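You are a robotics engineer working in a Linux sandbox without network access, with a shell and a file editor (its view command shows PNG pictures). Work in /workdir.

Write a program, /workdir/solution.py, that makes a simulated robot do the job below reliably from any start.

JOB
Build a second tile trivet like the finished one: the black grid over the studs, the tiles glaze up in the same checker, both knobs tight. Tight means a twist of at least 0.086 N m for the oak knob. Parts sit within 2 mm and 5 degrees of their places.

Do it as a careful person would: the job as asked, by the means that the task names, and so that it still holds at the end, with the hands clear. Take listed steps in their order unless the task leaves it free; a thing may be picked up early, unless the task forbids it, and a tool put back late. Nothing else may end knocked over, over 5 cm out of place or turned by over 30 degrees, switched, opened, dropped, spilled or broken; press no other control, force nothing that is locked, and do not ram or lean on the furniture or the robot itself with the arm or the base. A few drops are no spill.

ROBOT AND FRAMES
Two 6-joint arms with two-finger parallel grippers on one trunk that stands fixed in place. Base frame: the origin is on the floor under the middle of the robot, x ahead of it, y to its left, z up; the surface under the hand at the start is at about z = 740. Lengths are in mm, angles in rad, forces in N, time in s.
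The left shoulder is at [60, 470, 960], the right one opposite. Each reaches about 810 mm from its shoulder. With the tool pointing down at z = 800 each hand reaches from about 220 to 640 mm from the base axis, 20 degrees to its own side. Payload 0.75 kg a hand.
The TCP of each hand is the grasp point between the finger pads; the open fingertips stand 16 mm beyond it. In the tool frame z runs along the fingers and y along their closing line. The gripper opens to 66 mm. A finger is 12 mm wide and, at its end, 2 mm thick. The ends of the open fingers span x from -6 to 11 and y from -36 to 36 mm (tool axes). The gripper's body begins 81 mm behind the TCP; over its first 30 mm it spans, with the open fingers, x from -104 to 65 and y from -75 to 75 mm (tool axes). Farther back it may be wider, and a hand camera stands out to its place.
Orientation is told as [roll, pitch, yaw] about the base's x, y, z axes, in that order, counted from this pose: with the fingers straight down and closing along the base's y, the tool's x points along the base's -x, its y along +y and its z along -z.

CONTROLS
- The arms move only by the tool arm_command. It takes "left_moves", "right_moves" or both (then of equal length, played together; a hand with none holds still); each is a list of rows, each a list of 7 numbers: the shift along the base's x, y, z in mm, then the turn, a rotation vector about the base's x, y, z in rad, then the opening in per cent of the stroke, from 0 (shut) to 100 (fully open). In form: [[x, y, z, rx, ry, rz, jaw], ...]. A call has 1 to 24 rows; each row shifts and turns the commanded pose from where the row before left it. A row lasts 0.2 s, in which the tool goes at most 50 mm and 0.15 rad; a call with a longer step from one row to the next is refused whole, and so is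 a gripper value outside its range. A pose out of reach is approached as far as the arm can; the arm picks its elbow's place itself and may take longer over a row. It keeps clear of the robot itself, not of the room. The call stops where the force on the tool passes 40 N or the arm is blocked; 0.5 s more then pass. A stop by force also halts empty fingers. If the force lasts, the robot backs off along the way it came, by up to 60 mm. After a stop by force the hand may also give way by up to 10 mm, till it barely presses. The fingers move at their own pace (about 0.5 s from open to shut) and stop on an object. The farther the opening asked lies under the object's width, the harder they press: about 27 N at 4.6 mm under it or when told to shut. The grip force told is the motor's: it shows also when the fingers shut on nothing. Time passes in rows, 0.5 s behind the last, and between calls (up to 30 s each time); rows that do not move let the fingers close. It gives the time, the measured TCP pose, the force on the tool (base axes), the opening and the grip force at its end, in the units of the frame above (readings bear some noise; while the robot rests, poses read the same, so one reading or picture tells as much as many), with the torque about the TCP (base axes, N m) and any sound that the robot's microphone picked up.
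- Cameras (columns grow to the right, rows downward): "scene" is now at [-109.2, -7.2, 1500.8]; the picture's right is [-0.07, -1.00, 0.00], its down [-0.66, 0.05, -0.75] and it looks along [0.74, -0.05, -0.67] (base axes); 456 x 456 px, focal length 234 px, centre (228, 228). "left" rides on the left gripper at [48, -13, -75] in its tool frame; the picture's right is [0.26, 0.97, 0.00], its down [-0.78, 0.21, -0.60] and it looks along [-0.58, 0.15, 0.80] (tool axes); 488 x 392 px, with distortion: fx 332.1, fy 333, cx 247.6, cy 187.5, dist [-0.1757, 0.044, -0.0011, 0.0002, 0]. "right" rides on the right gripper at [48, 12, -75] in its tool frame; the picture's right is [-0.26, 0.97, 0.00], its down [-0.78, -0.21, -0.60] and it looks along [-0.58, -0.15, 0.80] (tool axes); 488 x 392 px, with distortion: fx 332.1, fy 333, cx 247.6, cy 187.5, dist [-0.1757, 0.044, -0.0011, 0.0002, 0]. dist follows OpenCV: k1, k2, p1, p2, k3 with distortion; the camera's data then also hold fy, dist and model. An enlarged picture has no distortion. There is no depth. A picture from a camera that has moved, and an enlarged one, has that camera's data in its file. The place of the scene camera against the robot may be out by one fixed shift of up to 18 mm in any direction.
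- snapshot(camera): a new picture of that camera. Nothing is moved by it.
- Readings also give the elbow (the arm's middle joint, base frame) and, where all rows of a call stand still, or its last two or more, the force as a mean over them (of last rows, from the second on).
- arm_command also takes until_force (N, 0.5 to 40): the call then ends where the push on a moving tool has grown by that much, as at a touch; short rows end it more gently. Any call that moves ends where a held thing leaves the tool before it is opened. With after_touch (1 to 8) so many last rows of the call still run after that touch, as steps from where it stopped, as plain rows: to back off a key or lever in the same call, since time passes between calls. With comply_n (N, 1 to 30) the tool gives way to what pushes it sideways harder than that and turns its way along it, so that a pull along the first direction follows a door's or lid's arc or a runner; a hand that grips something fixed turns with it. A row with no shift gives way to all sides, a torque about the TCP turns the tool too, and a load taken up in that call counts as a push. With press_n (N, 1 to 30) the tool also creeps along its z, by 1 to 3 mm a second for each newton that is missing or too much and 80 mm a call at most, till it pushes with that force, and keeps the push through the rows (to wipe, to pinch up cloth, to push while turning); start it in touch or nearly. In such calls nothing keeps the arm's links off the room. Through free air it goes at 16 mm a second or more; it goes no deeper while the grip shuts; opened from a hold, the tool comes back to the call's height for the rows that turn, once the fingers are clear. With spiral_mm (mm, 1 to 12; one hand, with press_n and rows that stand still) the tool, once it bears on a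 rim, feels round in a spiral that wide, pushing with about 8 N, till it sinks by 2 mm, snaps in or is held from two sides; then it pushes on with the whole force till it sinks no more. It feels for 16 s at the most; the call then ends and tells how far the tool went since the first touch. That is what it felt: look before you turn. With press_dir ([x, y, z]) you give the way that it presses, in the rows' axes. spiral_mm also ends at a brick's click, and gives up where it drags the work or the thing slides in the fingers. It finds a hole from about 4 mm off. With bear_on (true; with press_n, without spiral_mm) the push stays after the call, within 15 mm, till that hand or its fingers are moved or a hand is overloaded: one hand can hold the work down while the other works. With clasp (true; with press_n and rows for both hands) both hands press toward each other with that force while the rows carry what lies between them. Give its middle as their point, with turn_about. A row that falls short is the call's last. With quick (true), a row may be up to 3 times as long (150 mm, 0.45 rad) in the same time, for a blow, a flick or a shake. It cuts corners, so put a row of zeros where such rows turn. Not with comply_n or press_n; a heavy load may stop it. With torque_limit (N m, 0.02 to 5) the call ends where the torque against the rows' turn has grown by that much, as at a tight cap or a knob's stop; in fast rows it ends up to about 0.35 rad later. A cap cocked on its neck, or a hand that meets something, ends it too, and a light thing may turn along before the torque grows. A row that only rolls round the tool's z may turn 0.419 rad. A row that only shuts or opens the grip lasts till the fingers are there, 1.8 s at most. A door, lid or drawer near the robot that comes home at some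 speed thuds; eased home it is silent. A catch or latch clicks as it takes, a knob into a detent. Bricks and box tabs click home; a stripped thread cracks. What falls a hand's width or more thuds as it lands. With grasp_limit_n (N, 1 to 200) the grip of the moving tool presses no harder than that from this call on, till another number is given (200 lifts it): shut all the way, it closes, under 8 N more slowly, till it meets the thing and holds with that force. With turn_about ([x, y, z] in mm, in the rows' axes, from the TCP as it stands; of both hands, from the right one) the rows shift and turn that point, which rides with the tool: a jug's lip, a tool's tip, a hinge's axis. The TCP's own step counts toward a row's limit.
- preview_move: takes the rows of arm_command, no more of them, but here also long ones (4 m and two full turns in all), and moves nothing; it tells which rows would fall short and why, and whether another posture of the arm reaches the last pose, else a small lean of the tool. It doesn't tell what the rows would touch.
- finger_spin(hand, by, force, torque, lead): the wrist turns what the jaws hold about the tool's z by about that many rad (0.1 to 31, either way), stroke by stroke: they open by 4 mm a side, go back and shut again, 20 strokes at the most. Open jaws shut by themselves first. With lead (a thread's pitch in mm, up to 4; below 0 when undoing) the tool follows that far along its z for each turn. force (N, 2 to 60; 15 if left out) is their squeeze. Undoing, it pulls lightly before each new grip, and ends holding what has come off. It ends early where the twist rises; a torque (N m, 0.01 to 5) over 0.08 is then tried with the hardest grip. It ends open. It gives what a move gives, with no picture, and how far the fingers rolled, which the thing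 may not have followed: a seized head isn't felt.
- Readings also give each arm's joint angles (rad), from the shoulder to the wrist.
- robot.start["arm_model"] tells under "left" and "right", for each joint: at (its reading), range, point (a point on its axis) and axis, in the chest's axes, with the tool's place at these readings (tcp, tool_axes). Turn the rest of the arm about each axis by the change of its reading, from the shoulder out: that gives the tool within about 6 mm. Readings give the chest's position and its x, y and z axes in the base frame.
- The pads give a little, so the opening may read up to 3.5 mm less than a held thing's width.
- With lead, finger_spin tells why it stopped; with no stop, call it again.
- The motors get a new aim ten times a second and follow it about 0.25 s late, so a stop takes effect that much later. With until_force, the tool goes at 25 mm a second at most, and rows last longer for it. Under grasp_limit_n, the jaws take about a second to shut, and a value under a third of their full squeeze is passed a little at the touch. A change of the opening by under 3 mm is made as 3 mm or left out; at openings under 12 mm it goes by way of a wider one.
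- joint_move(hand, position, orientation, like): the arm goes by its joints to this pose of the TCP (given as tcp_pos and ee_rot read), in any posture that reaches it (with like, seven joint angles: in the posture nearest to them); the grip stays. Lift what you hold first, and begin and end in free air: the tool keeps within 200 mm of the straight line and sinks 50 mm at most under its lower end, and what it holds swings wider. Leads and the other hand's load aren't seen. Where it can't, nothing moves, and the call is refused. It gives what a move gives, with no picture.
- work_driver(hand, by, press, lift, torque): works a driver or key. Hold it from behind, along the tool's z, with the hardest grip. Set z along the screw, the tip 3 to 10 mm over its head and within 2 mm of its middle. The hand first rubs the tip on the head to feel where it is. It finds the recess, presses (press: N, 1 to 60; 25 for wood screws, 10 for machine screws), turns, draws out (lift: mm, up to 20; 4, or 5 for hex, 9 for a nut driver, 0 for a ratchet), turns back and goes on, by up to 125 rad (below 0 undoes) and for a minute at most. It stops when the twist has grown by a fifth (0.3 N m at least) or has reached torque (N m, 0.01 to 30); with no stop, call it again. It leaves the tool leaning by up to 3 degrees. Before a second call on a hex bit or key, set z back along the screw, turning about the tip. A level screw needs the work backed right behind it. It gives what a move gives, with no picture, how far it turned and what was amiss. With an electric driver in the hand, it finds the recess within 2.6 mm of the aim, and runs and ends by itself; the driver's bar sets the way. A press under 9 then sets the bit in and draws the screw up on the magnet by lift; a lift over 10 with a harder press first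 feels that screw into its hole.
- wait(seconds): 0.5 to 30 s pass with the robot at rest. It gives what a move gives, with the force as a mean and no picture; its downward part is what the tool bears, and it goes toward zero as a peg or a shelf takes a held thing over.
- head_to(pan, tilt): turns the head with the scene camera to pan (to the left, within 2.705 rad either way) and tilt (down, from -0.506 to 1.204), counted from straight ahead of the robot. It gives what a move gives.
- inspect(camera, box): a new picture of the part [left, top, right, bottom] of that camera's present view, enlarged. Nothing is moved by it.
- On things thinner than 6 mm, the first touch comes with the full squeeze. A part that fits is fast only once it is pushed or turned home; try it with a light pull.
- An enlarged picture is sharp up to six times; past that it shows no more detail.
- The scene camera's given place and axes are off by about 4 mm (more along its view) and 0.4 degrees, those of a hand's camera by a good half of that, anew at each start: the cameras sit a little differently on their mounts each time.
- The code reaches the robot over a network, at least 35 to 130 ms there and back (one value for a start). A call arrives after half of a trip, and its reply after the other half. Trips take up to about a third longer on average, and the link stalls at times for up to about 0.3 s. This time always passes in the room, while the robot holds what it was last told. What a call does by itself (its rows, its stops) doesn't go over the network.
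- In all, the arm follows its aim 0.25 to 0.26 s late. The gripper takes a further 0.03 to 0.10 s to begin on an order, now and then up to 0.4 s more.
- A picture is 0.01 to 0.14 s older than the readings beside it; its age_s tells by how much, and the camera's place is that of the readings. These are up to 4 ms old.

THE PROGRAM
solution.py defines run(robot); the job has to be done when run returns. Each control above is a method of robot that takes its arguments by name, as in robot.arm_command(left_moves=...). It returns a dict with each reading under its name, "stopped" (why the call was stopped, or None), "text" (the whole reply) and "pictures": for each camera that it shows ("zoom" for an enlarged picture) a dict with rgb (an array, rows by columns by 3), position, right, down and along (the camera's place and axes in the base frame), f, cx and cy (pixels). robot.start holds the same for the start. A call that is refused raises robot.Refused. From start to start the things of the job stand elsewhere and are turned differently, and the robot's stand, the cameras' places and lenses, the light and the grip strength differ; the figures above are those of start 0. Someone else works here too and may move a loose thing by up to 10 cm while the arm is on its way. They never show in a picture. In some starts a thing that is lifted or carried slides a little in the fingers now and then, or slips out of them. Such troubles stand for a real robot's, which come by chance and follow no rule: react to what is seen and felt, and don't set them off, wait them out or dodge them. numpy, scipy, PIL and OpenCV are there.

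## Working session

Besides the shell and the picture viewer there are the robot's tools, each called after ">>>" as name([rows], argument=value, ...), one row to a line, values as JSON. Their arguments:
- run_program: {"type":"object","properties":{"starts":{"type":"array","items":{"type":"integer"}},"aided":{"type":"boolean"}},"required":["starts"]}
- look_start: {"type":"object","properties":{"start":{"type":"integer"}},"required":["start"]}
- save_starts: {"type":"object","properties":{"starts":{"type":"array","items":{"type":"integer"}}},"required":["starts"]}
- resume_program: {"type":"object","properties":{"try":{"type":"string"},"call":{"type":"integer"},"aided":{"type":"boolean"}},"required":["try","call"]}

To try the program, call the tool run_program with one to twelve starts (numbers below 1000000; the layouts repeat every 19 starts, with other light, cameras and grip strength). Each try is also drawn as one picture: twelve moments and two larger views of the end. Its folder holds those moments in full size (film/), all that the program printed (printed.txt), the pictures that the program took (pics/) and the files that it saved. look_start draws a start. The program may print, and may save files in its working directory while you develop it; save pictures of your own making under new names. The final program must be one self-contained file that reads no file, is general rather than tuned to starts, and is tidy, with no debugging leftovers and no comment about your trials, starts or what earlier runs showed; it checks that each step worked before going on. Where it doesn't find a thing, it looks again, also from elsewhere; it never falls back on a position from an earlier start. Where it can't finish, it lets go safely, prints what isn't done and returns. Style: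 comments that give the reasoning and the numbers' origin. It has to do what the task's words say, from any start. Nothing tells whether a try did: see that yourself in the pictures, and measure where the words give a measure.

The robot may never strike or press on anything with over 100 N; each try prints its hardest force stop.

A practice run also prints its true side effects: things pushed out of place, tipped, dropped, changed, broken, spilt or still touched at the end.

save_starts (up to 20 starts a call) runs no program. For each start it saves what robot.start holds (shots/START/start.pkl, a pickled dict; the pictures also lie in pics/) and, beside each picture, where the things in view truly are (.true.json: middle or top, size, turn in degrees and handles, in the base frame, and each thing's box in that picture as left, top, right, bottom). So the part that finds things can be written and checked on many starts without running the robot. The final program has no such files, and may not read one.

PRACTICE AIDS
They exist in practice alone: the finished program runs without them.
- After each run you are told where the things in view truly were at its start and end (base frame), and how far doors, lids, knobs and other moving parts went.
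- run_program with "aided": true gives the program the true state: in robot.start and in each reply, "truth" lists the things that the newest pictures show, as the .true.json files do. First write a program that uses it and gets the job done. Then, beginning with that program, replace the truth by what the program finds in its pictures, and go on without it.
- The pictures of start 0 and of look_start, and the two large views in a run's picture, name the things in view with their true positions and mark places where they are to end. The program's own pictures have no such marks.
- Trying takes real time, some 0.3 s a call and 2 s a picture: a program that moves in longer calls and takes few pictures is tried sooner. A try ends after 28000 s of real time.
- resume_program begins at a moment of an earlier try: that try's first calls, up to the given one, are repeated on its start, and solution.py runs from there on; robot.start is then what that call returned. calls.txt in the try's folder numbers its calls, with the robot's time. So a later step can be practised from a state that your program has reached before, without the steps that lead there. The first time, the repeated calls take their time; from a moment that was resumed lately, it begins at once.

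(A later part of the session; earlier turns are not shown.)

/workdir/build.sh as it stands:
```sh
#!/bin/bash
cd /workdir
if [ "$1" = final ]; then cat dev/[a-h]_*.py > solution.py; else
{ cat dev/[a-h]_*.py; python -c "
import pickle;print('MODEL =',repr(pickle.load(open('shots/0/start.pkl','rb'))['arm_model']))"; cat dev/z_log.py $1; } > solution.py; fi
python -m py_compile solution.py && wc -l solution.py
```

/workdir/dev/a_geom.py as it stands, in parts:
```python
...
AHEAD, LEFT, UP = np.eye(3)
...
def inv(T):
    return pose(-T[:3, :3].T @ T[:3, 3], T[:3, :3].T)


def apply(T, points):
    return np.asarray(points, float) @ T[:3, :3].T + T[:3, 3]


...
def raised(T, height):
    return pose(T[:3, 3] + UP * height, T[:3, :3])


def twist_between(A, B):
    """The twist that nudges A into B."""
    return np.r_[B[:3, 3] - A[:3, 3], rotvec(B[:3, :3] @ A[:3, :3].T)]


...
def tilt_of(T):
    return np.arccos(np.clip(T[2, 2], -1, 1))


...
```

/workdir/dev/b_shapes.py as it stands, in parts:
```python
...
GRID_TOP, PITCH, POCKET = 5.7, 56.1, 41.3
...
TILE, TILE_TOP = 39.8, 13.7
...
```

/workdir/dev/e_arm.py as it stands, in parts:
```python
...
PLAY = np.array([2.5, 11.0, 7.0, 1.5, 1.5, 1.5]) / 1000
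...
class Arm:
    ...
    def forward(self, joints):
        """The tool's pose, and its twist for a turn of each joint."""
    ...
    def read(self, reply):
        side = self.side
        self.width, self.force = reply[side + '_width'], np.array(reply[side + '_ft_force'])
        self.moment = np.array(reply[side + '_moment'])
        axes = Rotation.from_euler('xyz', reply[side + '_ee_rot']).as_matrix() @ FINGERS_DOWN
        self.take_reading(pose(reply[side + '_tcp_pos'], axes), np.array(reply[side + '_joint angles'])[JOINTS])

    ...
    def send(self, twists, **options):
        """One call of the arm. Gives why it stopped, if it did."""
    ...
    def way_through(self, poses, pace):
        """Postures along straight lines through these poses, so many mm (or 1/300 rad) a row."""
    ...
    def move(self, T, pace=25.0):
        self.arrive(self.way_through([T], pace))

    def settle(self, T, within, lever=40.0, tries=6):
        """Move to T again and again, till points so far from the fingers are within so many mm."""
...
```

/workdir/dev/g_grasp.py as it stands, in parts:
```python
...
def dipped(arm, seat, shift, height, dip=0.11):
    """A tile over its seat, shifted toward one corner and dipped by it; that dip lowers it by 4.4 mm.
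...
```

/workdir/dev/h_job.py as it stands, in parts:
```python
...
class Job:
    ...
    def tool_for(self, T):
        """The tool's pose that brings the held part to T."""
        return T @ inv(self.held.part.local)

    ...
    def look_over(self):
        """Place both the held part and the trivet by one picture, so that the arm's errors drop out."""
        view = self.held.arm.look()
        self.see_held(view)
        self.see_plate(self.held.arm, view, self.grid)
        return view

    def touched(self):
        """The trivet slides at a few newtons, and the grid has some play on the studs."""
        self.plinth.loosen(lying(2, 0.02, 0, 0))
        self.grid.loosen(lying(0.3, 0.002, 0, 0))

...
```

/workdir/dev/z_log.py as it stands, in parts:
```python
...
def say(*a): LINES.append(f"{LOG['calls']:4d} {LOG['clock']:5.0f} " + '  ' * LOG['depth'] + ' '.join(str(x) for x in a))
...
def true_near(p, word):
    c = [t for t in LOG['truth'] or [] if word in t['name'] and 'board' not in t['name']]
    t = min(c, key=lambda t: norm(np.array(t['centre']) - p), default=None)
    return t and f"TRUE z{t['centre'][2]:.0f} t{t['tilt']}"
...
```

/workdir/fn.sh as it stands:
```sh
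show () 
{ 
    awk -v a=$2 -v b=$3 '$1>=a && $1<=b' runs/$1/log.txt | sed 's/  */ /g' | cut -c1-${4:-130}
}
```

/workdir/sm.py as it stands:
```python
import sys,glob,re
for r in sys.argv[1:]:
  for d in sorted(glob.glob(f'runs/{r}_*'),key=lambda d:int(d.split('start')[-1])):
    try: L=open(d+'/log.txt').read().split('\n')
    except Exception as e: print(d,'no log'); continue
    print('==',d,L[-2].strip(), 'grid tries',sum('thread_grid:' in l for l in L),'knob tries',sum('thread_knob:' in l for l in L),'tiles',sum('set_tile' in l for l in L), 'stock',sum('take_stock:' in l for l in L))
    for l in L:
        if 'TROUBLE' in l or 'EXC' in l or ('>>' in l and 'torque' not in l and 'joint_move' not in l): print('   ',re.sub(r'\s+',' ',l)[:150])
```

```bash
cd /workdir; grep -h "check hand" runs/033_start*/log.txt | sed 's/  */ /g' | cut -c1-100; . ./fn.sh; show 033_start0 60 200 140
```

```text
 120 244 check hand (1, 1) True 0.95 xy1.0 z0.6 t0.1 y0.0 
 139 280 check hand (1, 0) True 0.95 xy1.3 z1.6 t0.7 y0.0 
 159 319 check hand (0, 1) False 0.95 xy3.8 z6.4 t2.5 y-0.4 
 214 421 check hand (0, 1) True 1.00 xy0.8 z1.4 t0.4 y0.5 
 234 456 check hand (1, -1) False 0.83 xy5.6 z2.7 t2.1 y0.6 
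 291 567 check hand (1, -1) False 0.97 xy3.5 z3.9 t11.6 y2.4 
 353 706 check hand (1, -1) False 0.85 xy3.4 z2.8 t2.0 y0.8 
 415 841 check hand (1, -1) False 0.74 xy5.6 z2.2 t2.7 y0.6 
 520 1121 check hand (1, -1) False 0.77 xy3.1 z2.9 t1.9 y0.3 
 589 1297 check hand (1, -1) False 0.84 xy2.2 z2.8 t1.8 y0.6 
 93 166 check hand (1, 1) True 0.96 xy0.9 z0.4 t1.3 y0.3 
 112 200 check hand (1, 0) True 1.00 xy0.8 z0.3 t0.2 y0.6 
 132 240 check hand (0, 1) True 1.00 xy0.1 z0.0 t0.6 y-0.9 
 151 279 check hand (1, -1) True 0.93 xy0.6 z0.5 t0.3 y1.5 
 170 312 check hand (0, 0) True 1.00 xy1.0 z0.2 t0.3 y0.0 
 193 354 check hand (-1, 1) True 0.97 xy1.0 z0.7 t1.6 y-1.1 
 214 391 check hand (0, -1) True 1.00 xy0.9 z0.4 t0.7 y-0.0 
 233 423 check hand (-1, 0) True 1.00 xy0.6 z1.1 t0.5 y0.2 
 276 511 check hand (-1, -1) False 0.86 xy3.5 z3.1 t0.9 y-0.6 
 341 624 check hand (-1, -1) False 0.93 xy4.9 z1.8 t0.6 y0.1 
 403 732 check hand (-1, -1) False 0.90 xy3.3 z2.4 t8.2 y-2.7 
 465 844 check hand (-1, -1) True 0.86 xy0.2 z-0.3 t2.8 y0.2 
 142 399 check hand (1, 1) True 0.93 xy0.3 z0.2 t0.6 y-0.4 
 164 441 check hand (1, 0) True 1.00 xy0.3 z-0.3 t0.5 y0.7 
 187 477 check hand (0, 1) False 1.00 xy4.5 z5.0 t1.7 y-0.1 
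 267 770 check hand (1, -1) False 0.96 xy4.3 z3.0 t3.7 y0.2 
 398 1306 check hand (1, -1) True 0.85 xy1.1 z-1.7 t3.3 y0.8 
 420 1348 check hand (0, 0) True 0.95 xy0.7 z0.4 t0.3 y-0.2 
 445 1389 check hand (-1, 1) False 0.82 xy4.2 z-0.8 t6.6 y0.3 
 683 2454 check hand (-1, 1) False 0.87 xy3.3 z3.1 t1.9 y-0.8 
 786 2836 check hand (0, -1) False 0.95 xy5.1 z5.4 t2.3 y-0.4 
 889 3205 check hand (-1, -1) True 0.87 xy0.5 z0.2 t0.3 y-0.6 
1089 3973 check hand (0, -1) True 0.98 xy1.4 z0.5 t0.5 y0.1 
1229 4522 check hand (1, 1) False 0.97 xy6.1 z5.1 t1.8 y0.4 
1365 5083 check hand (1, 1) True 0.97 xy1.0 z0.1 t1.4 y0.3 
1392 5144 check hand (-1, 0) True 1.00 xy1.1 z1.5 t0.5 y-0.0 
1476 5360 check hand (0, 1) True 0.95 xy1.6 z0.7 t0.3 y-0.1 
 95 166 check hand (1, 1) True 0.94 xy0.6 z-0.5 t2.9 y-0.1 
 115 206 check hand (1, 0) True 1.00 xy0.9 z-0.1 t0.5 y-0.0 
 133 240 check hand (0, 1) False 0.90 xy4.2 z4.9 t1.6 y0.1 
 189 330 check hand (0, 1) True 0.95 xy1.3 z0.9 t0.5 y0.1 
 210 368 check hand (1, -1) True 0.99 xy1.1 z0.3 t0.1 y0.2 
 229 401 check hand (0, 0) True 0.98 xy0.9 z0.2 t0.4 y-0.0 
 254 440 check hand (-1, 1) True 1.00 xy0.6 z0.7 t0.8 y-0.6 
 273 472 check hand (0, -1) True 1.00 xy0.5 z-0.2 t0.6 y-0.3 
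 311 546 check hand (-1, 0) True 0.98 xy0.7 z0.7 t0.6 y-0.1 
 348 620 check hand (-1, -1) True 0.93 xy1.6 z1.3 t1.0 y-0.2 
 61 106 settle: True miss[ 0.4 -0. -0.5] [-0. 0.1 -0. ] F[-3. -3. -6.]
 62 108 push: miss[0.5 0.1 7.1] [ 0.1 -0.3 0.1] F[-10. -13. 8.]
 63 125 >> arm_command the right tool went since the first touch: [1.9, -0.9, -1.7]
 63 125 thread_grid: False [ 1. 2.4 16.5] yaw0.1 tilt0.8
 63 125 thread_grid [[-1. 0. 
 65 126 see grid 0.93 d1.7/0.6 held [28.2 -5.8 12.5] yaw89.7 tilt170.1
 67 126 see grid 1.00 d0.3/0.1 held [28.2 -5.8 12.5] yaw89.7 tilt170.2
 67 126 see plinth 1.00 d0.0/0.0 [403.5 21.9 740.1] yaw90.7 tilt0.0
 73 133 settle: False miss[-0.4 -1.2 -1.5] [-0.5 0.2 -0. ] F[-6. -6. -4.]
 74 135 push: miss[ 2.7 -1.8 6.6] [-0.3 -0.2 -0. ] F[-6. -7. 12.]
 75 152 >> arm_command the right tool went since the first touch: [2.7, -1.3, -1.9]
 75 152 thread_grid: False [ 3.1 5.3 16. ] yaw0.1 tilt0.4
 75 152 thread_grid [[-1. 0. 
 77 153 see grid 0.93 d1.8/1.3 held [28.2 -5.7 10.6] yaw89.6 tilt168.8
 79 153 see grid 1.00 d0.4/0.1 held [28.2 -5.7 10.6] yaw89.6 tilt168.8
 79 153 see plinth 0.97 d0.6/0.1 [403.7 22.4 740.1] yaw90.8 tilt0.0
 85 159 settle: True miss[-0.1 0.7 0.1] [ 0. -0. 0.1] F[-1. -1. -4.]
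 86 161 push: miss[0.7 1.2 6.9] [ 0. -0.1 0. ] F[-7. -9. 14.]
 87 175 >> arm_command the right tool went since the first touch: [-5.6, -2.4, -12.2] | stopped in row 2 (right hand): it sank and bears aga
 87 175 thread_grid: True [ 1.1 -5.1 5.3] yaw0.1 tilt0.3
 87 175 swing_grid [[-1. 0. 
 88 176 grip: 23 -> 22.6
 90 186 push: miss[-0.5 -2.1 -0.2] [ 0. -0.2 -0.1] F[-10. -13. 3.]
 90 186 release at [403.1 20.3 767. ] yaw-89.3 tilt0.2
 91 186 grip: 29 -> 28.5
 92 188 take_stock 
 100 192 see grid 1.00 d0.5/1.1 [400.1 20.3 761.2] yaw90.9 tilt0.1
 100 192 see plinth 1.00 d2.3/0.2 [402. 20.4 740.1] yaw91.0 tilt0.1
 100 192 take_stock: edge 306.0 on True filled 0 loose c[539 294 744]0.99 g[606 374 746]0.98 c[617 226 747]0.98 c[543 219 746]0.97 g[531 367
 100 192 gather 9
 100 192 gather: c[539 294 750]t0 g[606 374 753]t0 c[617 226 754]t0 c[543 219 753]t0 g[531 367 752]t0 g[462 286 753]t0 g[613 300 753]t0 c[42
 100 192 set_tile (1, 1)
 101 213 travel: left miss[-0.7 0.3 0.1] [-0.1 0.3 0.4] F[2. 1. 4.]
 102 213 stance green 0.96 off[-5. -3. 4.] [452.2 358.2 747.5] yaw1.2 tilt0.1 
 104 215 see green 0.89 d1.2/0.3 [451.6 358.4 748. ] yaw1.3 tilt0.1
 104 215 grab left green tilt0 q[ 0.29 0.48 1.84 -0.02 0.83 0.28]
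 107 218 settle: True miss[-0.5 -0.8 -1.2] [-0.1 0. -0.1] F[ 4. -2. -5.]
 108 219 grip: 0 -> 39.0
 111 230 travel: left miss[ 1.3 -0.6 0.1] [-0.1 -0. 0.1] F[-6. 9. 1.]
 112 230 see green 0.94 d0.6/1.3 held [ 2.2 0.3 21.3] yaw179.9 tilt178.7
 112 230 see grid 0.97 d0.6/0.3 [402. 20.5 760.1] yaw90.9 tilt0.1
 112 230 slide_in [[ 0. -1. 
 114 232 see green 0.99 d0.8/0.4 held [ 1.6 0.5 21.9] yaw179.9 tilt178.4
 114 232 see grid 0.92 d0.2/0.3 [402. 20.6 760. ] yaw91.0 tilt0.1
 115 233 settle: True miss[ 0.3 -0.6 0.7] [-0.2 -0.2 -0.1] F[-7. 10. 2.]
 117 241 release at [345.7 72.9 762.9] yaw-178.6 tilt0.2
 118 242 grip: 48 -> 48.0
 120 244 see grid 0.90 d2.0/0.3 [403. 19.5 760.1] yaw91.3 tilt0.1
 120 244 check hand (1, 1) True 0.95 xy1.0 z0.6 t0.1 y0.0 
 120 244 set_tile (1, 0)
 121 248 travel: left miss[-0.9 0.7 -2.9] [0.4 0.1 0.1] F[13. -9. -3.]
 122 248 stance cream 0.83 off[-5. -1. 3.] [426. 214.3 746.9] yaw-175.6 tilt17.8 
 124 253 see cream 0.89 d1.0/9.7 [425.8 213.8 747.4] yaw-173.3 tilt27.1
 124 253 grab left cream tilt-17 q[ 0.69 0.52 1.78 -0.18 0.77 -2.29]
 126 256 settle: True miss[ 0.5 -0.2 0.4] [-0.1 0. 0. ] F[ 3. -2. 4.]
 127 257 grip: 0 -> 39.0
 130 266 travel: left miss[ 0.2 1. -1.7] [ 0.7 -0.3 -0.3] F[-8. 10. 2.]
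 131 266 see cream 0.97 d0.6/0.9 held [ 1.3 0.1 22.7] yaw179.7 tilt170.8
 131 266 see grid 0.96 d0.4/0.1 [403.1 19.3 760. ] yaw91.2 tilt0.1
 131 266 slide_in [[-1. -0. 
 133 268 see cream 0.97 d0.2/0.3 held [ 1.5 0.1 22.6] yaw179.6 tilt171.0
 133 268 see grid 0.94 d0.3/0.1 [403.2 19.3 760. ] yaw91.2 tilt0.1
 134 270 settle: True miss[-0.6 1. -0.3] [ 0.2 -0. -0.1] F[-10. 12. 2.]
 136 277 release at [404.3 72.7 760.7] yaw-88.5 tilt0.5
 137 278 grip: 48 -> 48.0
 139 280 see grid 0.99 d2.3/0.5 [404.5 17.8 760. ] yaw90.7 tilt0.1
 139 280 check hand (1, 0) True 0.95 xy1.3 z1.6 t0.7 y0.0 
 139 280 set_tile (0, 1)
 140 285 travel: left miss[0.4 0.6 0.9] [-0.4 -0.1 0. ] F[-13. 6. 0.]
 141 285 stance cream 0.93 off[-7. -2. 6.] [532. 292.1 749.3] yaw2.1 tilt0.0 
 143 288 see cream 0.91 d0.9/0.2 [532.3 292. 749.7] yaw-87.7 tilt0.1
 143 288 grab left cream tilt-10 q[ 0.45 0.78 1.26 -0.19 1.18 -1.05]
 145 290 settle: True miss[-0.1 0.6 -0.2] [ 0.1 -0. 0.1] F[ 2. -1. 4.]
 146 292 grip: 0 -> 39.0
 149 304 travel: left miss[-2.5 -0.9 -0.4] [ 0.5 0.2 -0.3] F[ 8. -10. -5.]
 150 304 see cream 0.88 d0.4/0.6 held [ 5.4 0.1 21.5] yaw179.7 tilt170.7
 150 304 see grid 1.00 d0.6/0.1 [404.5 17.5 760. ] yaw90.7 tilt0.1
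 150 304 slide_in [[ 1. -0. 
 152 306 see cream 0.88 d0.1/0.4 held [ 5.6 0.1 21.5] yaw179.6 tilt170.3
 152 306 see grid 1.00 d0.5/0.2 [404.7 17.1 760. ] yaw90.7 tilt0.1
 154 308 settle: True miss[ 0.5 -0.9 1.2] [-0.3 -0.1 -0.1] F[ 1. -1. 2.]
 156 316 release at [353. 11. 765.5] yaw90.9 tilt1.0
 157 317 grip: 48 -> 48.0
 159 319 see grid 0.96 d2.8/0.7 [406.2 15. 760. ] yaw91.4 tilt0.1
 159 319 check hand (0, 1) False 0.95 xy3.8 z6.4 t2.5 y-0.4 
 159 319 TROUBLE a tile does not lie flat in its pocket
 159 319 take_stock 
 167 323 see grid 0.96 d1.9/0.2 [404.4 14.9 760.1] yaw91.2 tilt0.1
 169 323 see grid 0.96 d0.3/0.1 [404.3 14.9 760.2] yaw91.2 tilt0.2
 169 323 check head (-1, -1) False 0.61 xy3.7 z-0.7 t1.1 y-0.1 
 169 323 check head (-1, 0) False 0.88 xy4.9 z-0.9 t3.2 y0.3 
 169 323 check head (-1, 1) False 0.48 xy11.5 z2.4 t1.2 y0.4 
 169 323 check head (0, -1) False 0.96 xy6.1 z-0.1 t2.4 y-0.1 
 169 323 check head (0, 0) False 0.36 xy15.1 z2.0 t7.6 y0.6 
 169 323 check head (0, 1) False 1.00 xy5.6 z2.5 t1.4 y-0.9 
 169 323 check head (1, -1) False 0.39 xy4.6 z0.5 t5.2 y-0.3 
 169 323 check head (1, 0) True 0.99 xy0.3 z0.3 t0.7 y0.1 
 169 323 check head (1, 1) True 1.00 xy0.6 z-0.3 t0.2 y0.0 
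 169 323 take_stock: edge 306.0 on True filled 2 loose g[606 374 746]0.98 g[532 367 745]0.98 c[617 225 747]0.98 c[543 218 746]0.97 g[613 299
 169 323 gather 7
 171 343 travel: left miss[-3. 0.2 -2.1] [ 0.2 0.1 -0.2] F[-8. 14. -0.]
 172 343 see grid 0.90 d1.6/0.1 [404.7 14.7 760.1] yaw91.2 tilt0.2
 172 343 stance cream 0.92 off[-3. -1. 9.] [351.3 10.7 766.8] yaw0.4 tilt0.0 
 172 343 gather: g[606 374 753]t0 g[532 367 752]t0 c[617 225 754]t0 c[543 218 753]t0 g[613 299 752]t0 g[462 285 753]t0 c[351 11 774]t0
 172 343 set_aside Sighting(sha
 172 343 turn cost 0.3 left lean 0>-6 [351.3 10.7 766.8] yaw-89.6 tilt0.0 -> [439.3 468. 742. ] yaw0.0 tilt5.7 2s
 173 349 travel: left miss[ 1.5 1.2 -0.2] [ 0.3 -0. 0.1] F[-5. 8. 2.]
 175 351 see cream 0.93 d0.9/0.2 [351.9 11.2 766.9] yaw-89.8 tilt0.1
 175 351 grab left cream tilt0 q[ 1.02 0.84 1.07 -0.02 1.23 -0.58]
 176 352 settle: True miss[-0.1 0.1 1.8] [-0. 0.1 0.2] F[ 1. -1. 3.]
 177 353 grip: 0 -> 39.0
 180 362 travel: left miss[2.1 1.2 2.2] [ 0.1 -0.2 0.1] F[12. 0. -5.]
 181 362 see cream 0.84 d2.6/1.3 held [ 1.8 0.1 26.4] yaw179.9 tilt178.8
 181 362 set_down [[ 1. 0
 183 365 settle: True miss[ 1.4 -0.3 0.5] [ 0. -0.2 -0.2] F[ 2. -0. 4.]
 184 367 push: miss[-0. -0. 1.] [ 0.1 -0.2 -0.2] F[ 3. -0. 4.]
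 184 367 release at [439.3 468. 741. ] yaw-0.2 tilt5.5
 185 368 grip: 54 -> 53.8
 186 370 take_stock 
 194 373 see grid 1.00 d0.0/0.0 [404.6 14.6 760.1] yaw91.2 tilt0.2
 196 373 see grid 1.00 d0.1/0.0 [404.6 14.6 760.2] yaw91.2 tilt0.2
 196 373 check head (-1, -1) False 0.68 xy3.8 z-0.8 t1.2 y-0.1 
 196 373 check head (-1, 0) False 0.89 xy4.9 z-0.9 t3.1 y0.3 
 196 373 check head (-1, 1) False 0.48 xy11.4 z2.4 t1.9 y0.2 
 196 373 check head (0, -1) False 0.97 xy6.1 z-0.1 t2.4 y-0.1 
 196 373 check head (0, 0) False 0.31 xy15.2 z2.1 t7.0 y0.6 
 196 373 check head (0, 1) False 0.96 xy5.4 z0.6 t3.1 y0.0 
 196 373 check head (1, -1) False 0.47 xy5.1 z0.5 t4.0 y1.9 
 196 373 check head (1, 0) True 0.99 xy0.3 z0.3 t0.6 y0.1 
 196 373 check head (1, 1) True 0.99 xy0.6 z-0.2 t0.2 y-0.0 
 196 373 take_stock: edge 306.0 on True filled 2 loose g[532 366 745]0.99 c[617 225 747]0.98 g[606 373 746]0.97 c[439 465 743]0.97 c[544 218
 196 373 gather 7
 196 373 gather: g[532 366 752]t0 c[617 225 754]t0 g[606 373 753]t0 c[439 465 750]t0 c[544 218 753]t0 g[462 285 753]t0 g[612 299 753]t0
 196 373 set_tile (0, 1)
 197 390 travel: left miss[-1.3 -1.3 0.5] [ 0.1 -0.2 0.2] F[ 2. -1. 4.]
 198 390 stance cream 0.92 off[ 1. 3. -3.] [439.6 468.1 740.4] yaw89.7 tilt0.0 
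 200 393 see cream 0.90 d0.4/0.2 [439.6 468. 740.1] yaw-0.5 tilt0.0
 200 393 grab left cream tilt-10 q[ 0.02 0.53 1.79 -0.02 1. -0.02]
```

View /workdir/runs/033_start0/film.png

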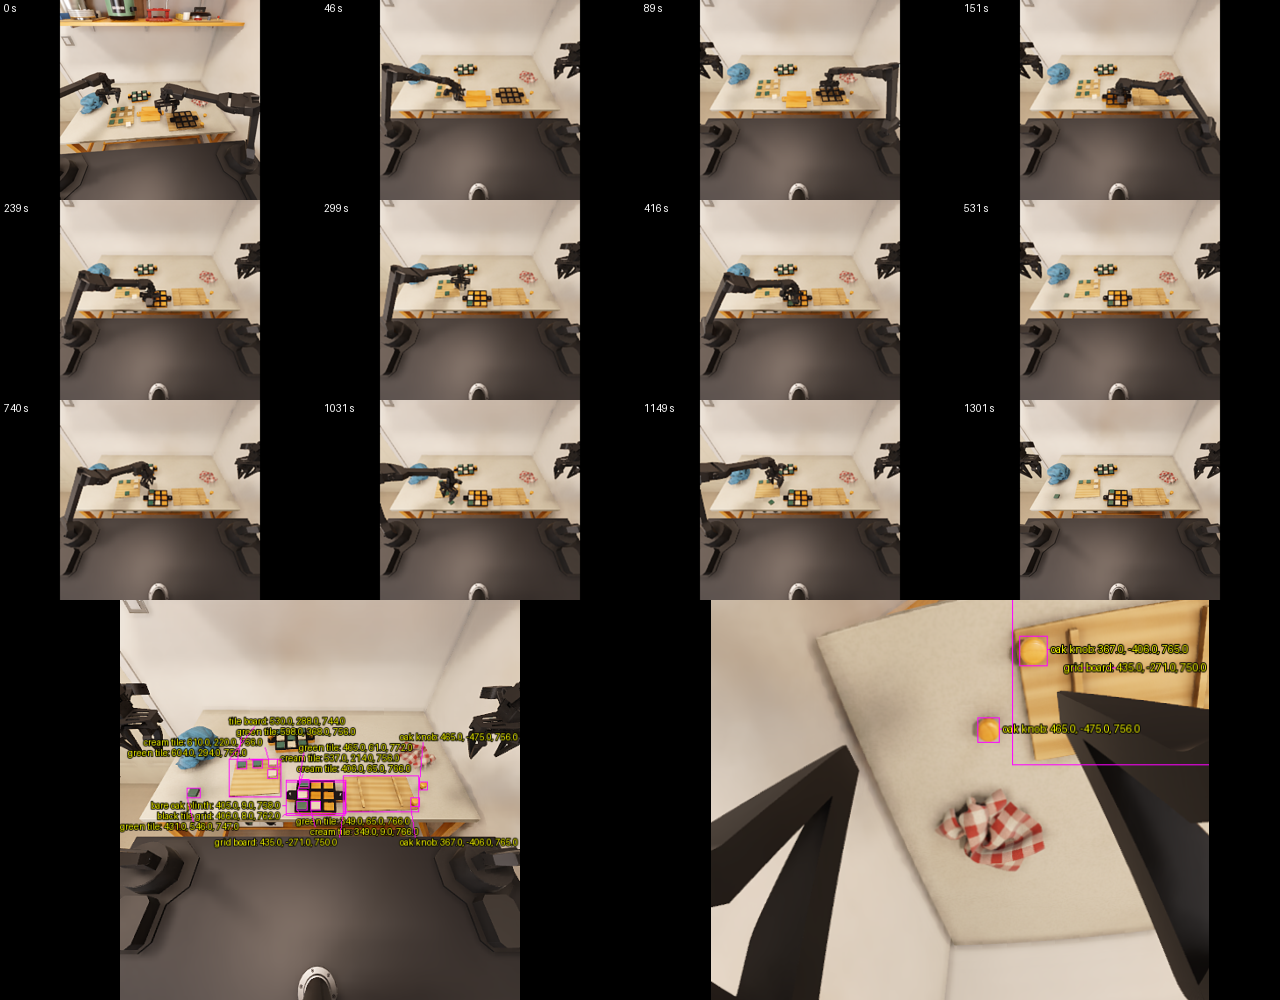

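```bash
cd /workdir && grep -n "def slide_in" -A32 dev_bak_0430/h_job.py; for r in 023 024 025 026 ; do grep -h "check hand\|check.*pocket\|seated" runs/${r}_start*/log.txt | sed 's/  */ /g' | cut -c1-100 | head -50; done | wc -l; python sm.py 023 024 | cut -c1-120
```

```text
439:    def slide_in(self, seat):
440-        """Set the held tile into a pocket (its seat in the grid's frame).
441-
442-        The pocket has about 1 mm of play, less than the hand's own scatter. So the tile is dipped in by
443-        one corner, 2.5 mm short of the pocket's corner each way, and slid on till both walls stop it.
444-        Then it is square over the pocket, and is levelled and pressed home.
445-        """
446-        arm = self.held.arm
447-        # Pressing down makes the soft arm skid away from its shoulder, so the slide goes that way too.
448-        corner = np.copysign((1, 1, 0), -apply(inv(self.grid.pose @ seat), arm.pivots[1]))
449-
450-        def stage(shift, height, dip=0.11):      # that dip puts the corner 4.4 mm under the middle
451-            return self.tool_for(self.grid.pose @ seat @ pose(shift * corner + UP * height, rot(np.cross(UP, corner) * dip)))
452-
453-        arm.move(stage(-2.5, GRID_TOP + 10), 12)
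454-        self.look_over()
455-        arm.settle(stage(-2.5, GRID_TOP + 2.5), 1.3)
456-        self.held = self.held._replace(goal=None)
457-        arm.push([stage(5, GRID_TOP + 0.5), stage(3, 0, 0.06), stage(1, -3, 0)], 2)
458-        self.touched()
459-
460-    def set_tile(self, pocket, parts):
461-        seat = self.fetch(parts, TILE_HOLDS, self.grid, pocket_pose(np.eye(4), pocket))
462-        arm = self.held.arm
463-        self.carry(self.grid, seat, 40)
464-        self.slide_in(seat)
465-        self.release(back=70)
466-        self.set_filled(self.filled | {pocket})
467-        view = arm.look()
468-        self.see_plate(arm, view, self.grid)
469-        self.check_tile(view, arm.camera, pocket, self.piece.shape)
470-
471-    def thread_knob(self, seat, shift):
40
== runs/023_start19 542  1142 cpu 124 grid tries 6 knob tries 2 tiles 9 stock 6
     66 127 >> arm_command the right tool went since the first touch: [0.0, -0.8, -6.6] | stopped in row 2 (right hand):
     77 144 >> arm_command the right tool went since the first touch: [-4.6, -7.4, -13.2] | stopped in row 2 (right hand
     85 158 >> arm_command the right tool went since the first touch: [-1.2, -3.9, -7.1] | stopped in row 2 (right hand)
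     97 186 >> arm_command the right tool went since the first touch: [-2.5, 1.4, 0.1]
     97 186 TROUBLE the grid does not go over the studs
     102 198 >> arm_command stopped in row 3 (right hand): the force on the tool passed its limit at 54 N (the readings 
     102 198 TROUBLE the right arm stopped: stopped in row 3 (right hand): the force on the tool passed its limit at 54 
     133 258 >> arm_command the right tool went since the first touch: [-3.1, -3.4, -6.5] | stopped in row 2 (right hand
     144 286 >> arm_command the right tool went since the first touch: [-2.3, 1.5, -4.4]
     428 867 TROUBLE a part is not where it was
== runs/023_start20 761  1144 cpu 104 grid tries 1 knob tries 0 tiles 35 stock 8
     75 126 >> arm_command stopped in row 24 (left hand): the held thing left the tool; the commanded pose is now the me
     75 126 TROUBLE the left arm stopped: stopped in row 24 (left hand): the held thing left the tool; the commanded pos
     186 281 >> arm_command stopped in row 5 (left hand): the held thing left the tool; the commanded pose is now the me
     186 281 TROUBLE the left arm stopped: stopped in row 5 (left hand): the held thing left the tool; the commanded pos
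     200 303 TROUBLE a part is not where it was
     367 566 TROUBLE the right arm does not reach
     464 745 TROUBLE the plinth or the grid is not where it was
     761 1144 TROUBLE the right arm does not reach
== runs/023_start21 692  1353 cpu 125 grid tries 1 knob tries 2 tiles 19 stock 6
     83 149 TROUBLE a part is not where it was
     294 542 TROUBLE the plinth or the grid is not where it was
== runs/023_start22 691  1317 cpu 108 grid tries 5 knob tries 2 tiles 15 stock 7
     62 115 >> arm_command the right tool went since the first touch: [2.5, 0.3, -1.9]
     74 142 >> arm_command the right tool went since the first touch: [-3.6, 0.2, -1.7]
     98 160 TROUBLE the grid is not over the studs
     131 212 >> arm_command the right tool went since the first touch: [-0.2, -2.0, -10.6] | stopped in row 2 (right han
     143 239 >> arm_command the right tool went since the first touch: [-3.5, -3.8, -15.8] | stopped in row 2 (right han
     260 432 TROUBLE the right arm does not reach
     381 634 >> arm_command left hand out of reach, approached as far as the arm can: row 3 (row 3: the arm is stretched
== runs/024_start4 213   364 cpu 78 grid tries 5 knob tries 0 tiles 0 stock 7
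     97 167 >> arm_command the right tool went since the first touch: [-2.0, 1.7, -18.0] | stopped in row 2 (right hand)
     129 222 >> arm_command the right tool went since the first touch: [-2.8, -7.1, -18.3] | stopped in row 2 (right han
     161 284 >> arm_command the right tool went since the first touch: [-4.3, -7.0, -12.2] | stopped in row 2 (right han
     198 346 >> arm_command the right tool went since the first touch: [-2.5, 0.1, -11.6] | stopped in row 2 (right hand
== runs/024_start19 220   400 cpu 124 grid tries 6 knob tries 0 tiles 0 stock 7
     60 120 >> arm_command the right tool went since the first touch: [-3.9, -6.8, -14.6] | stopped in row 2 (right hand
     93 180 >> arm_command the left tool went since the first touch: [-2.0, 0.6, -17.5] | stopped in row 2 (left hand): 
     127 244 >> arm_command the left tool went since the first touch: [-4.4, 3.8, -17.8] | stopped in row 2 (left hand):
     195 374 >> arm_command the left tool went since the first touch: [-2.1, 0.3, -1.4]
== runs/024_start22 221   335 cpu 84 grid tries 5 knob tries 0 tiles 0 stock 7
     171 265 >> arm_command the right tool went since the first touch: [-5.7, -9.4, -12.5] | stopped in row 2 (right han
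     206 318 >> arm_command the right tool went since the first touch: [0.1, -0.3, -5.2] | stopped in row 2 (right hand)
```

```bash
cd /workdir && cat > sl.py <<'E'
import sys,glob,re
for r in sys.argv[1:]:
  for d in sorted(glob.glob(f'runs/{r}_*')):
    L=[re.sub(r'\s+',' ',l) for l in open(d+'/log.txt').read().split('\n')]
    print('==',d)
    for i,l in enumerate(L):
        if 'slide_in' in l:
            g=[x for x in L[:i] if ' grab ' in x][-1].split(' ')
            blk=L[i:i+12]; h=[x for x in blk if 'held' in x][0]; s=[x for x in blk if 'settle' in x]; c=[x for x in blk if 'check hand' in x]; gs=[x for x in blk if 'see grid' in x]; rel=[x for x in blk if 'release' in x]
            if not c: continue
            print(l.split()[0],g[4][0],g[5][0],g[6],h.split('held')[1].replace('yaw','y').replace('tilt','t'),s[0].split('miss')[1].split(']')[0]+']',s[0].split('F')[-1],'gz',gs[0].split(']')[0].split()[-1],'rz',rel[0].split(']')[0].split()[-1],c[0].split('hand')[1])
E
python sl.py 033 | cut -c1-170
```

```text
== runs/033_start0
112 l g tilt0  [ 1.6 0.5 21.9] y179.9 t178.4 [ 0.3 -0.6 0.7] [-7. 10. 2.] gz 760. rz 762.9  (1, 1) True 0.95 xy1.0 z0.6 t0.1 y0.0 
131 l c tilt-17  [ 1.5 0.1 22.6] y179.6 t171.0 [-0.6 1. -0.3] [-10. 12. 2.] gz 760. rz 760.7  (1, 0) True 0.95 xy1.3 z1.6 t0.7 y0.0 
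150 l c tilt-10  [ 5.6 0.1 21.5] y179.6 t170.3 [ 0.5 -0.9 1.2] [ 1. -1. 2.] gz 760. rz 765.5  (0, 1) False 0.95 xy3.8 z6.4 t2.5 y-0.4 
206 l c tilt-10  [ 5.9 0.1 22.3] y179.5 t170.2 [-0.3 0.4 0.9] [ 1. -2. 4.] gz 760.1 rz 764.  (0, 1) True 1.00 xy0.8 z1.4 t0.4 y0.5 
225 l g tilt-10  [ 6.9 -0.5 23. ] y179.2 t170.0 [ 1.1 -0.3 1.4] [ 7. -6. -1.] gz 760. rz 764.6  (1, -1) False 0.83 xy5.6 z2.7 t2.1 y0.6 
283 l g tilt-10  [ 6.1 -0.5 21. ] y-179.8 t169.9 [-0.4 0.7 0.5] [-9. 9. 3.] gz 760.1 rz 764.6  (1, -1) False 0.97 xy3.5 z3.9 t11.6 y2.4 
344 l g tilt-19  [ 9. -0.4 20.6] y179.8 t159.9 [-0.8 -0.9 -0.2] [-12. 10. 1.] gz 760.1 rz 764.8  (1, -1) False 0.85 xy3.4 z2.8 t2.0 y0.8 
405 l g tilt-19  [ 9.8 -0.3 22. ] y-179.6 t159.4 [ 0.8 0.2 -1.5] [ 15. -12. -4.] gz 760.1 rz 765.2  (1, -1) False 0.74 xy5.6 z2.2 t2.7 y0.6 
507 l g tilt-19  [ 8.8 -0.3 20.3] y-179.6 t159.6 [ 0.3 -1.1 -0. ] [ 3. -3. -7.] gz 760.2 rz 765.  (1, -1) False 0.77 xy3.1 z2.9 t1.9 y0.3 
579 l g tilt-19  [ 8.8 -0.3 20.1] y179.7 t159.8 [-0.2 0.2 -0.5] [ 9. -7. -2.] gz 760.1 rz 764.7  (1, -1) False 0.84 xy2.2 z2.8 t1.8 y0.6 
== runs/033_start1
85 l g tilt0  [ 4.2 0.4 22.8] y-179.9 t178.4 [-0.4 0.9 0.6] [ 1. -3. 4.] gz 760.1 rz 759.8  (1, 1) True 0.96 xy0.9 z0.4 t1.3 y0.3 
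104 l c tilt-10  [ 5.1 0.1 21. ] y179.8 t170.1 [0. 1.1 0.2] [1. 0. 3.] gz 760.1 rz 761.  (1, 0) True 1.00 xy0.8 z0.3 t0.2 y0.6 
124 l c tilt-10  [ 5.4 -0. 23.5] y179.6 t170.3 [0.6 0.3 1.5] [ 2. -2. 4.] gz 760.1 rz 759.7  (0, 1) True 1.00 xy0.1 z0.0 t0.6 y-0.9 
143 l g tilt-20  [ 8.8 -0.3 22.3] y-179.6 t159.3 [0.3 0.6 0.3] [ 2. -1. 4.] gz 760.1 rz 759.4  (1, -1) True 0.93 xy0.6 z0.5 t0.3 y1.5 
162 l g tilt-20  [10.2 0. 18.9] y179.8 t160.7 [ 0.8 -0.1 1.4] [-9. 12. 3.] gz 760.1 rz 762.9  (0, 0) True 1.00 xy1.0 z0.2 t0.3 y0.0 
182 l g tilt-19  [10. 0.1 19.1] y180.0 t160.8 [-0. 0.8 -1.9] [ 12. -18. -2.] gz 760.1 rz 762.8  (-1, 1) True 0.97 xy1.0 z0.7 t1.6 y-1.1 
205 l c tilt-29  [10.5 0.1 18.3] y179.7 t151.6 [ 0.9 -0.5 -0.5] [-13. 13. 2.] gz 760.1 rz 762.7  (0, -1) True 1.00 xy0.9 z0.4 t0.7 y-0.0 
224 l c tilt-29  [10.1 -0. 19.3] y179.7 t151.7 [ 0.7 -0.1 0.5] [ 6. -6. -2.] gz 760.1 rz 762.1  (-1, 0) True 1.00 xy0.6 z1.1 t0.5 y0.2 
267 r g tilt-19  [ 9.4 0.6 21. ] y179.8 t160.6 [-0.7 0.3 -1. ] [-1. -2. 2.] gz 760. rz 765.1  (-1, -1) False 0.86 xy3.5 z3.1 t0.9 y-0.6 
328 r g tilt-19  [ 8.8 0.4 20.8] y179.7 t159.8 [-0.6 -0.2 -0.3] [ 4. 5. -6.] gz 760.2 rz 765.6  (-1, -1) False 0.93 xy4.9 z1.8 t0.6 y0.1 
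395 r g tilt-19  [10.4 0.4 18.6] y179.5 t160.2 [-0.5 -0.1 -0.9] [2. 2. 2.] gz 760.2 rz 765.8  (-1, -1) False 0.90 xy3.3 z2.4 t8.2 y-2.7 
456 r g tilt-20  [ 9.6 0.4 19.5] y179.8 t159.8 [ 0.7 -0.8 -0.7] [1. 1. 4.] gz 760.3 rz 762.5  (-1, -1) True 0.86 xy0.2 z-0.3 t2.8 y0.2 
== runs/033_start2
134 l g tilt-10  [ 5.2 0.2 22.3] y179.6 t168.9 [1. 0.5 0.6] [-4. 9. 1.] gz 760.2 rz 759.  (1, 1) True 0.93 xy0.3 z0.2 t0.6 y-0.4 
156 l c tilt-10  [ 6.6 0. 22.1] y179.6 t169.7 [0.5 0.5 0.1] [ 1. -0. 4.] gz 760.2 rz 759.5  (1, 0) True 1.00 xy0.3 z-0.3 t0.5 y0.7 
175 l c tilt-20  [10.5 0. 18. ] y179.9 t160.7 [ 0.6 0.2 -1. ] [-2. 2. -4.] gz 760.2 rz 765.5  (0, 1) False 1.00 xy4.5 z5.0 t1.7 y-0.1 
258 l g tilt-20  [ 7.6 -0.1 18.7] y-179.7 t159.6 [-1.2 -0.1 -1.4] [ 8. -11. -2.] gz 759.9 rz 765.  (1, -1) False 0.96 xy4.3 z3.0 t3.7 y0.2 
390 r g tilt-19  [ 9.6 -0.3 19.4] y179.8 t160.4 [ 0.3 -0.9 -0.1] [-11. -12. 1.] gz 760. rz 761.7  (1, -1) True 0.85 xy1.1 z-1.7 t3.3 y0.8 
412 l g tilt-29  [10.5 0.1 19.4] y179.9 t151.4 [1. 0.6 0.1] [-8. 10. 3.] gz 759.9 rz 761.2  (0, 0) True 0.95 xy0.7 z0.4 t0.3 y-0.2 
432 l g tilt-29  [11.4 0.1 17.7] y179.8 t151.5 [ 0.6 -1.5 1.1] [ 6. -11. -7.] gz 759.9 rz 765.6  (-1, 1) False 0.82 xy4.2 z-0.8 t6.6 y0.3 
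673 r g tilt-2  [ 2.7 -0.1 22.7] y179.0 t179.6 [-0.3 -0.7 -0.7] [ 7. 9. -5.] gz 760. rz 760.4  (-1, 1) False 0.87 xy3.3 z3.1 t1.9 y-0.8 
773 r c tilt-10  [ 6.9 -0.2 20.8] y-179.8 t170.1 [ 0.8 0.8 -0.2] [-1. 1. -6.] gz 760. rz 765.6  (0, -1) False 0.95 xy5.1 z5.4 t2.3 y-0.4 
880 r g tilt0  [ 2.6 -0. 21.5] y179.5 t179.0 [ 0.9 -0.4 -0.9] [-11. -11. 1.] gz 759.9 rz 760.4  (-1, -1) True 0.87 xy0.5 z0.2 t0.3 y-0.6 
1080 c t q[0.55  [ 5.8 -0.2 22.6] y-179.6 t170.5 [-0.5 -0.2 -1.4] [-3. -4. 2.] gz 760. rz 759.9  (0, -1) True 0.98 xy1.4 z0.5 t0.5 y0.1 
1218 g t q[  [ 6.9 0.1 22.1] y179.7 t169.2 [ 0. -0.1 0.1] [-4. 7. 1.] gz 760. rz 765.1  (1, 1) False 0.97 xy6.1 z5.1 t1.8 y0.4 
1357 g t q[  [ 7.1 0.2 20.8] y179.9 t169.1 [0.5 0.5 0.8] [ 1. -2. 3.] gz 760. rz 761.2  (1, 1) True 0.97 xy1.0 z0.1 t1.4 y0.3 
1382 c t q[  [ 1.3 0.2 22.8] y-179.4 t171.2 [-0.2 -0.1 -0.6] [2. 4. 4.] gz 760. rz 760.5  (-1, 0) True 1.00 xy1.1 z1.5 t0.5 y-0.0 
1466 c t q[  [ 4.3 -0.2 21.5] y-179.9 t179.2 [-0.4 -0.5 -1.7] [ 6. 9. -4.] gz 760. rz 760.5  (0, 1) True 0.95 xy1.6 z0.7 t0.3 y-0.1 
== runs/033_start3
87 l g tilt-0  [ 2.7 0.2 23.8] y179.7 t178.4 [ 0.5 0.1 -0.3] [-7. 15. 1.] gz 760. rz 759.1  (1, 1) True 0.94 xy0.6 z-0.5 t2.9 y-0.1 
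106 l c tilt-10  [ 6.1 0. 21.5] y180.0 t169.5 [ 0.3 -1. 0. ] [-10. 13. 2.] gz 760. rz 760.6  (1, 0) True 1.00 xy0.9 z-0.1 t0.5 y-0.0 
125 l c tilt-20  [ 6.9 -0.9 23.6] y-179.7 t161.7 [-0. 0.7 -1.1] [-1. 1. 4.] gz 760. rz 763.8  (0, 1) False 0.90 xy4.2 z4.9 t1.6 y0.1 
181 r c tilt-0  [ 4.2 -0.1 20.7] y-179.9 t179.4 [ 0.2 -0.8 0.4] [2. 3. 4.] gz 760.2 rz 761.6  (0, 1) True 0.95 xy1.3 z0.9 t0.5 y0.1 
202 l g tilt-19  [ 9.2 0.2 18.9] y180.0 t161.7 [-0.1 0.5 0.5] [-11. 12. 2.] gz 760.2 rz 763.1  (1, -1) True 0.99 xy1.1 z0.3 t0.1 y0.2 
221 l g tilt-19  [ 8.3 -0. 19.3] y-179.8 t160.3 [-1. -0.7 0.1] [-12. 16. 1.] gz 760.2 rz 762.4  (0, 0) True 0.98 xy0.9 z0.2 t0.4 y-0.0 
242 l g tilt-29  [10.6 0. 17.3] y179.6 t151.8 [ 0.3 -1. 0.5] [-2. 5. -4.] gz 760.1 rz 763.2  (-1, 1) True 1.00 xy0.6 z0.7 t0.8 y-0.6 
265 l c tilt-29  [10.9 -0.1 17.1] y-180.0 t151.4 [-0.1 0.5 0.4] [ 2. -1. 4.] gz 760.2 rz 763.9  (0, -1) True 1.00 xy0.5 z-0.2 t0.6 y-0.3 
303 r c tilt0  [ 4.1 -0.1 22.1] y179.9 t179.7 [0.6 0.4 1.4] [-8. -9. 2.] gz 760.2 rz 760.4  (-1, 0) True 0.98 xy0.7 z0.7 t0.6 y-0.1 
340 r g tilt0  [ 2.9 -0.1 26.5] y179.8 t179.1 [ 0.3 -0.1 1.8] [-10. -11. 3.] gz 760.1 rz 759.3  (-1, -1) True 0.93 xy1.6 z1.3 t1.0 y-0.2 
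```

```bash
cd /workdir && cat > dev/x_slide.py <<'E'
def rel(s, seat):
    arm = s.held.arm; S = s.grid.pose @ seat; corner = np.copysign((1, 1, 0), -apply(inv(S), arm.pivots[1]))
    L = inv(S) @ s.piece.pose; c = apply(L, corner * TILE / 2)
    return f"mid {(L[:3,3]*(corner+UP)).round(1)} corner {((c - corner*POCKET/2)*(corner+UP) - UP*GRID_TOP).round(1)} t{np.degrees(tilt_of(L)):.1f} F{arm.force.round()}"
def slide_in(s, seat):
    arm = s.held.arm
    def stage(*place): return s.tool_for(dipped(arm, s.grid.pose @ seat, *place))
    for variant in (0, 1):
        arm.move(stage(-2.5, GRID_TOP + 10), 12); s.look_over()
        arm.settle(stage(-2.5, GRID_TOP + 2.5), 1.3); say('X start', rel(s, seat)); s.look_over(); say('X seen', rel(s, seat))
        way = arm.way_through([stage(5, GRID_TOP + 0.5), stage(3, 0, 0.06), stage(1, -3, 0)] if variant == 0 else [stage(-2.5, GRID_TOP - 1), stage(4, GRID_TOP - 2), stage(3, 0, 0.06), stage(1, -3, 0)], 2)
        for k in range(0, len(way), 2):
            rows = way[k:k+2]; aims = []
            last = arm.joints if k == 0 else way[k-1]
            for joints in rows:
                turning = abs(joints - last) > 0.0003
                arm.heading = np.where(turning, np.sign(joints - last), arm.heading)
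                aims.append(np.where(turning, joints + arm.sag + arm.heading * PLAY, aims[-1] if aims else arm.aim)); last = joints
            poses = [arm.forward(a)[0] for a in [arm.aim] + aims]; arm.aim = aims[-1]
            arm.send([twist_between(a, b) for a, b in zip(poses, poses[1:])])
            say('X', k, rel(s, seat), 'err', (1000*(arm.joints - rows[-1])).round())
        s.touched(); s.look_over(); say('X end', rel(s, seat), true_near(s.piece.position, ' tile'))
        arm.move(raised(arm.pose, 15), 5)
    raise SystemExit
Job.slide_in = slide_in
_r2 = _run
def _run(r):
    try: _r2(r)
    except SystemExit: pass
E
./build.sh dev/x_slide.py
```

```text
2127 solution.py
```

>>> resume_program(try="033_start0", call=214, aided=true)

```text
start 0: the program ran to its end; ended at 526 s after 76 calls; force stops 0; side effects: trivet green2 is still touched; picture: runs/034_start0/film.png
truly, at the start (base frame, mm): bare oak plinth middle [530.0, 25.0, 758.0], turned -90.0 degrees; black tile grid middle [435.0, -271.0, 764.0], turned -88.0 degrees; green tile middle [450.0, 355.0, 756.0], turned -89.0 degrees; cream tile middle [421.0, 211.0, 754.0], turned -174.0 degrees; green tile middle [457.0, 282.0, 756.0], turned -82.0 degrees; cream tile middle [537.0, 214.0, 756.0], turned -81.0 degrees; green tile middle [524.0, 362.0, 756.0], turned -86.0 degrees; cream tile middle [530.0, 288.0, 756.0], turned -88.0 degrees; green tile middle [604.0, 294.0, 756.0], turned -85.0 degrees; cream tile middle [610.0, 220.0, 756.0], turned -87.0 degrees; green tile middle [598.0, 368.0, 756.0], turned -83.0 degrees; oak knob middle [367.0, -406.0, 765.0], turned -88.0 degrees; oak knob middle [465.0, -475.0, 756.0], turned -131.0 degrees; tile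 board middle [530.0, 288.0, 744.0], turned -85.0 degrees; grid board middle [435.0, -271.0, 750.0], turned -88.0 degrees; finished tile trivet middle [788.0, 142.0, 769.0], turned -84.0 degrees
truly, at the end (base frame, mm): bare oak plinth middle [406.0, 9.0, 758.0], turned -91.0 degrees; black tile grid middle [406.0, 8.0, 762.0], turned 89.0 degrees; green tile middle [351.0, 65.0, 766.0], turned 90.0 degrees; cream tile middle [407.0, 64.0, 766.0], turned -90.0 degrees; green tile middle [463.0, 63.0, 779.0], turned 0.0 degrees; cream tile middle [537.0, 214.0, 756.0], turned -81.0 degrees; green tile middle [524.0, 362.0, 756.0], turned -86.0 degrees; cream tile middle [350.0, 9.0, 766.0], turned -90.0 degrees; green tile middle [604.0, 294.0, 756.0], turned -85.0 degrees; green tile middle [598.0, 368.0, 756.0], turned -83.0 degrees; oak knob middle [367.0, -406.0, 765.0], turned -88.0 degrees; oak knob middle [465.0, -475.0, 756.0], turned -131.0 degrees; tile board middle [530.0, 288.0, 744.0], turned -85.0 degrees; finished tile trivet middle [788.0, 142.0, 769.0], turned -84.0 degrees; grid board middle [435.0, -271.0, 750.0], turned -88.0 degrees
  73   526 cpu 25
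```

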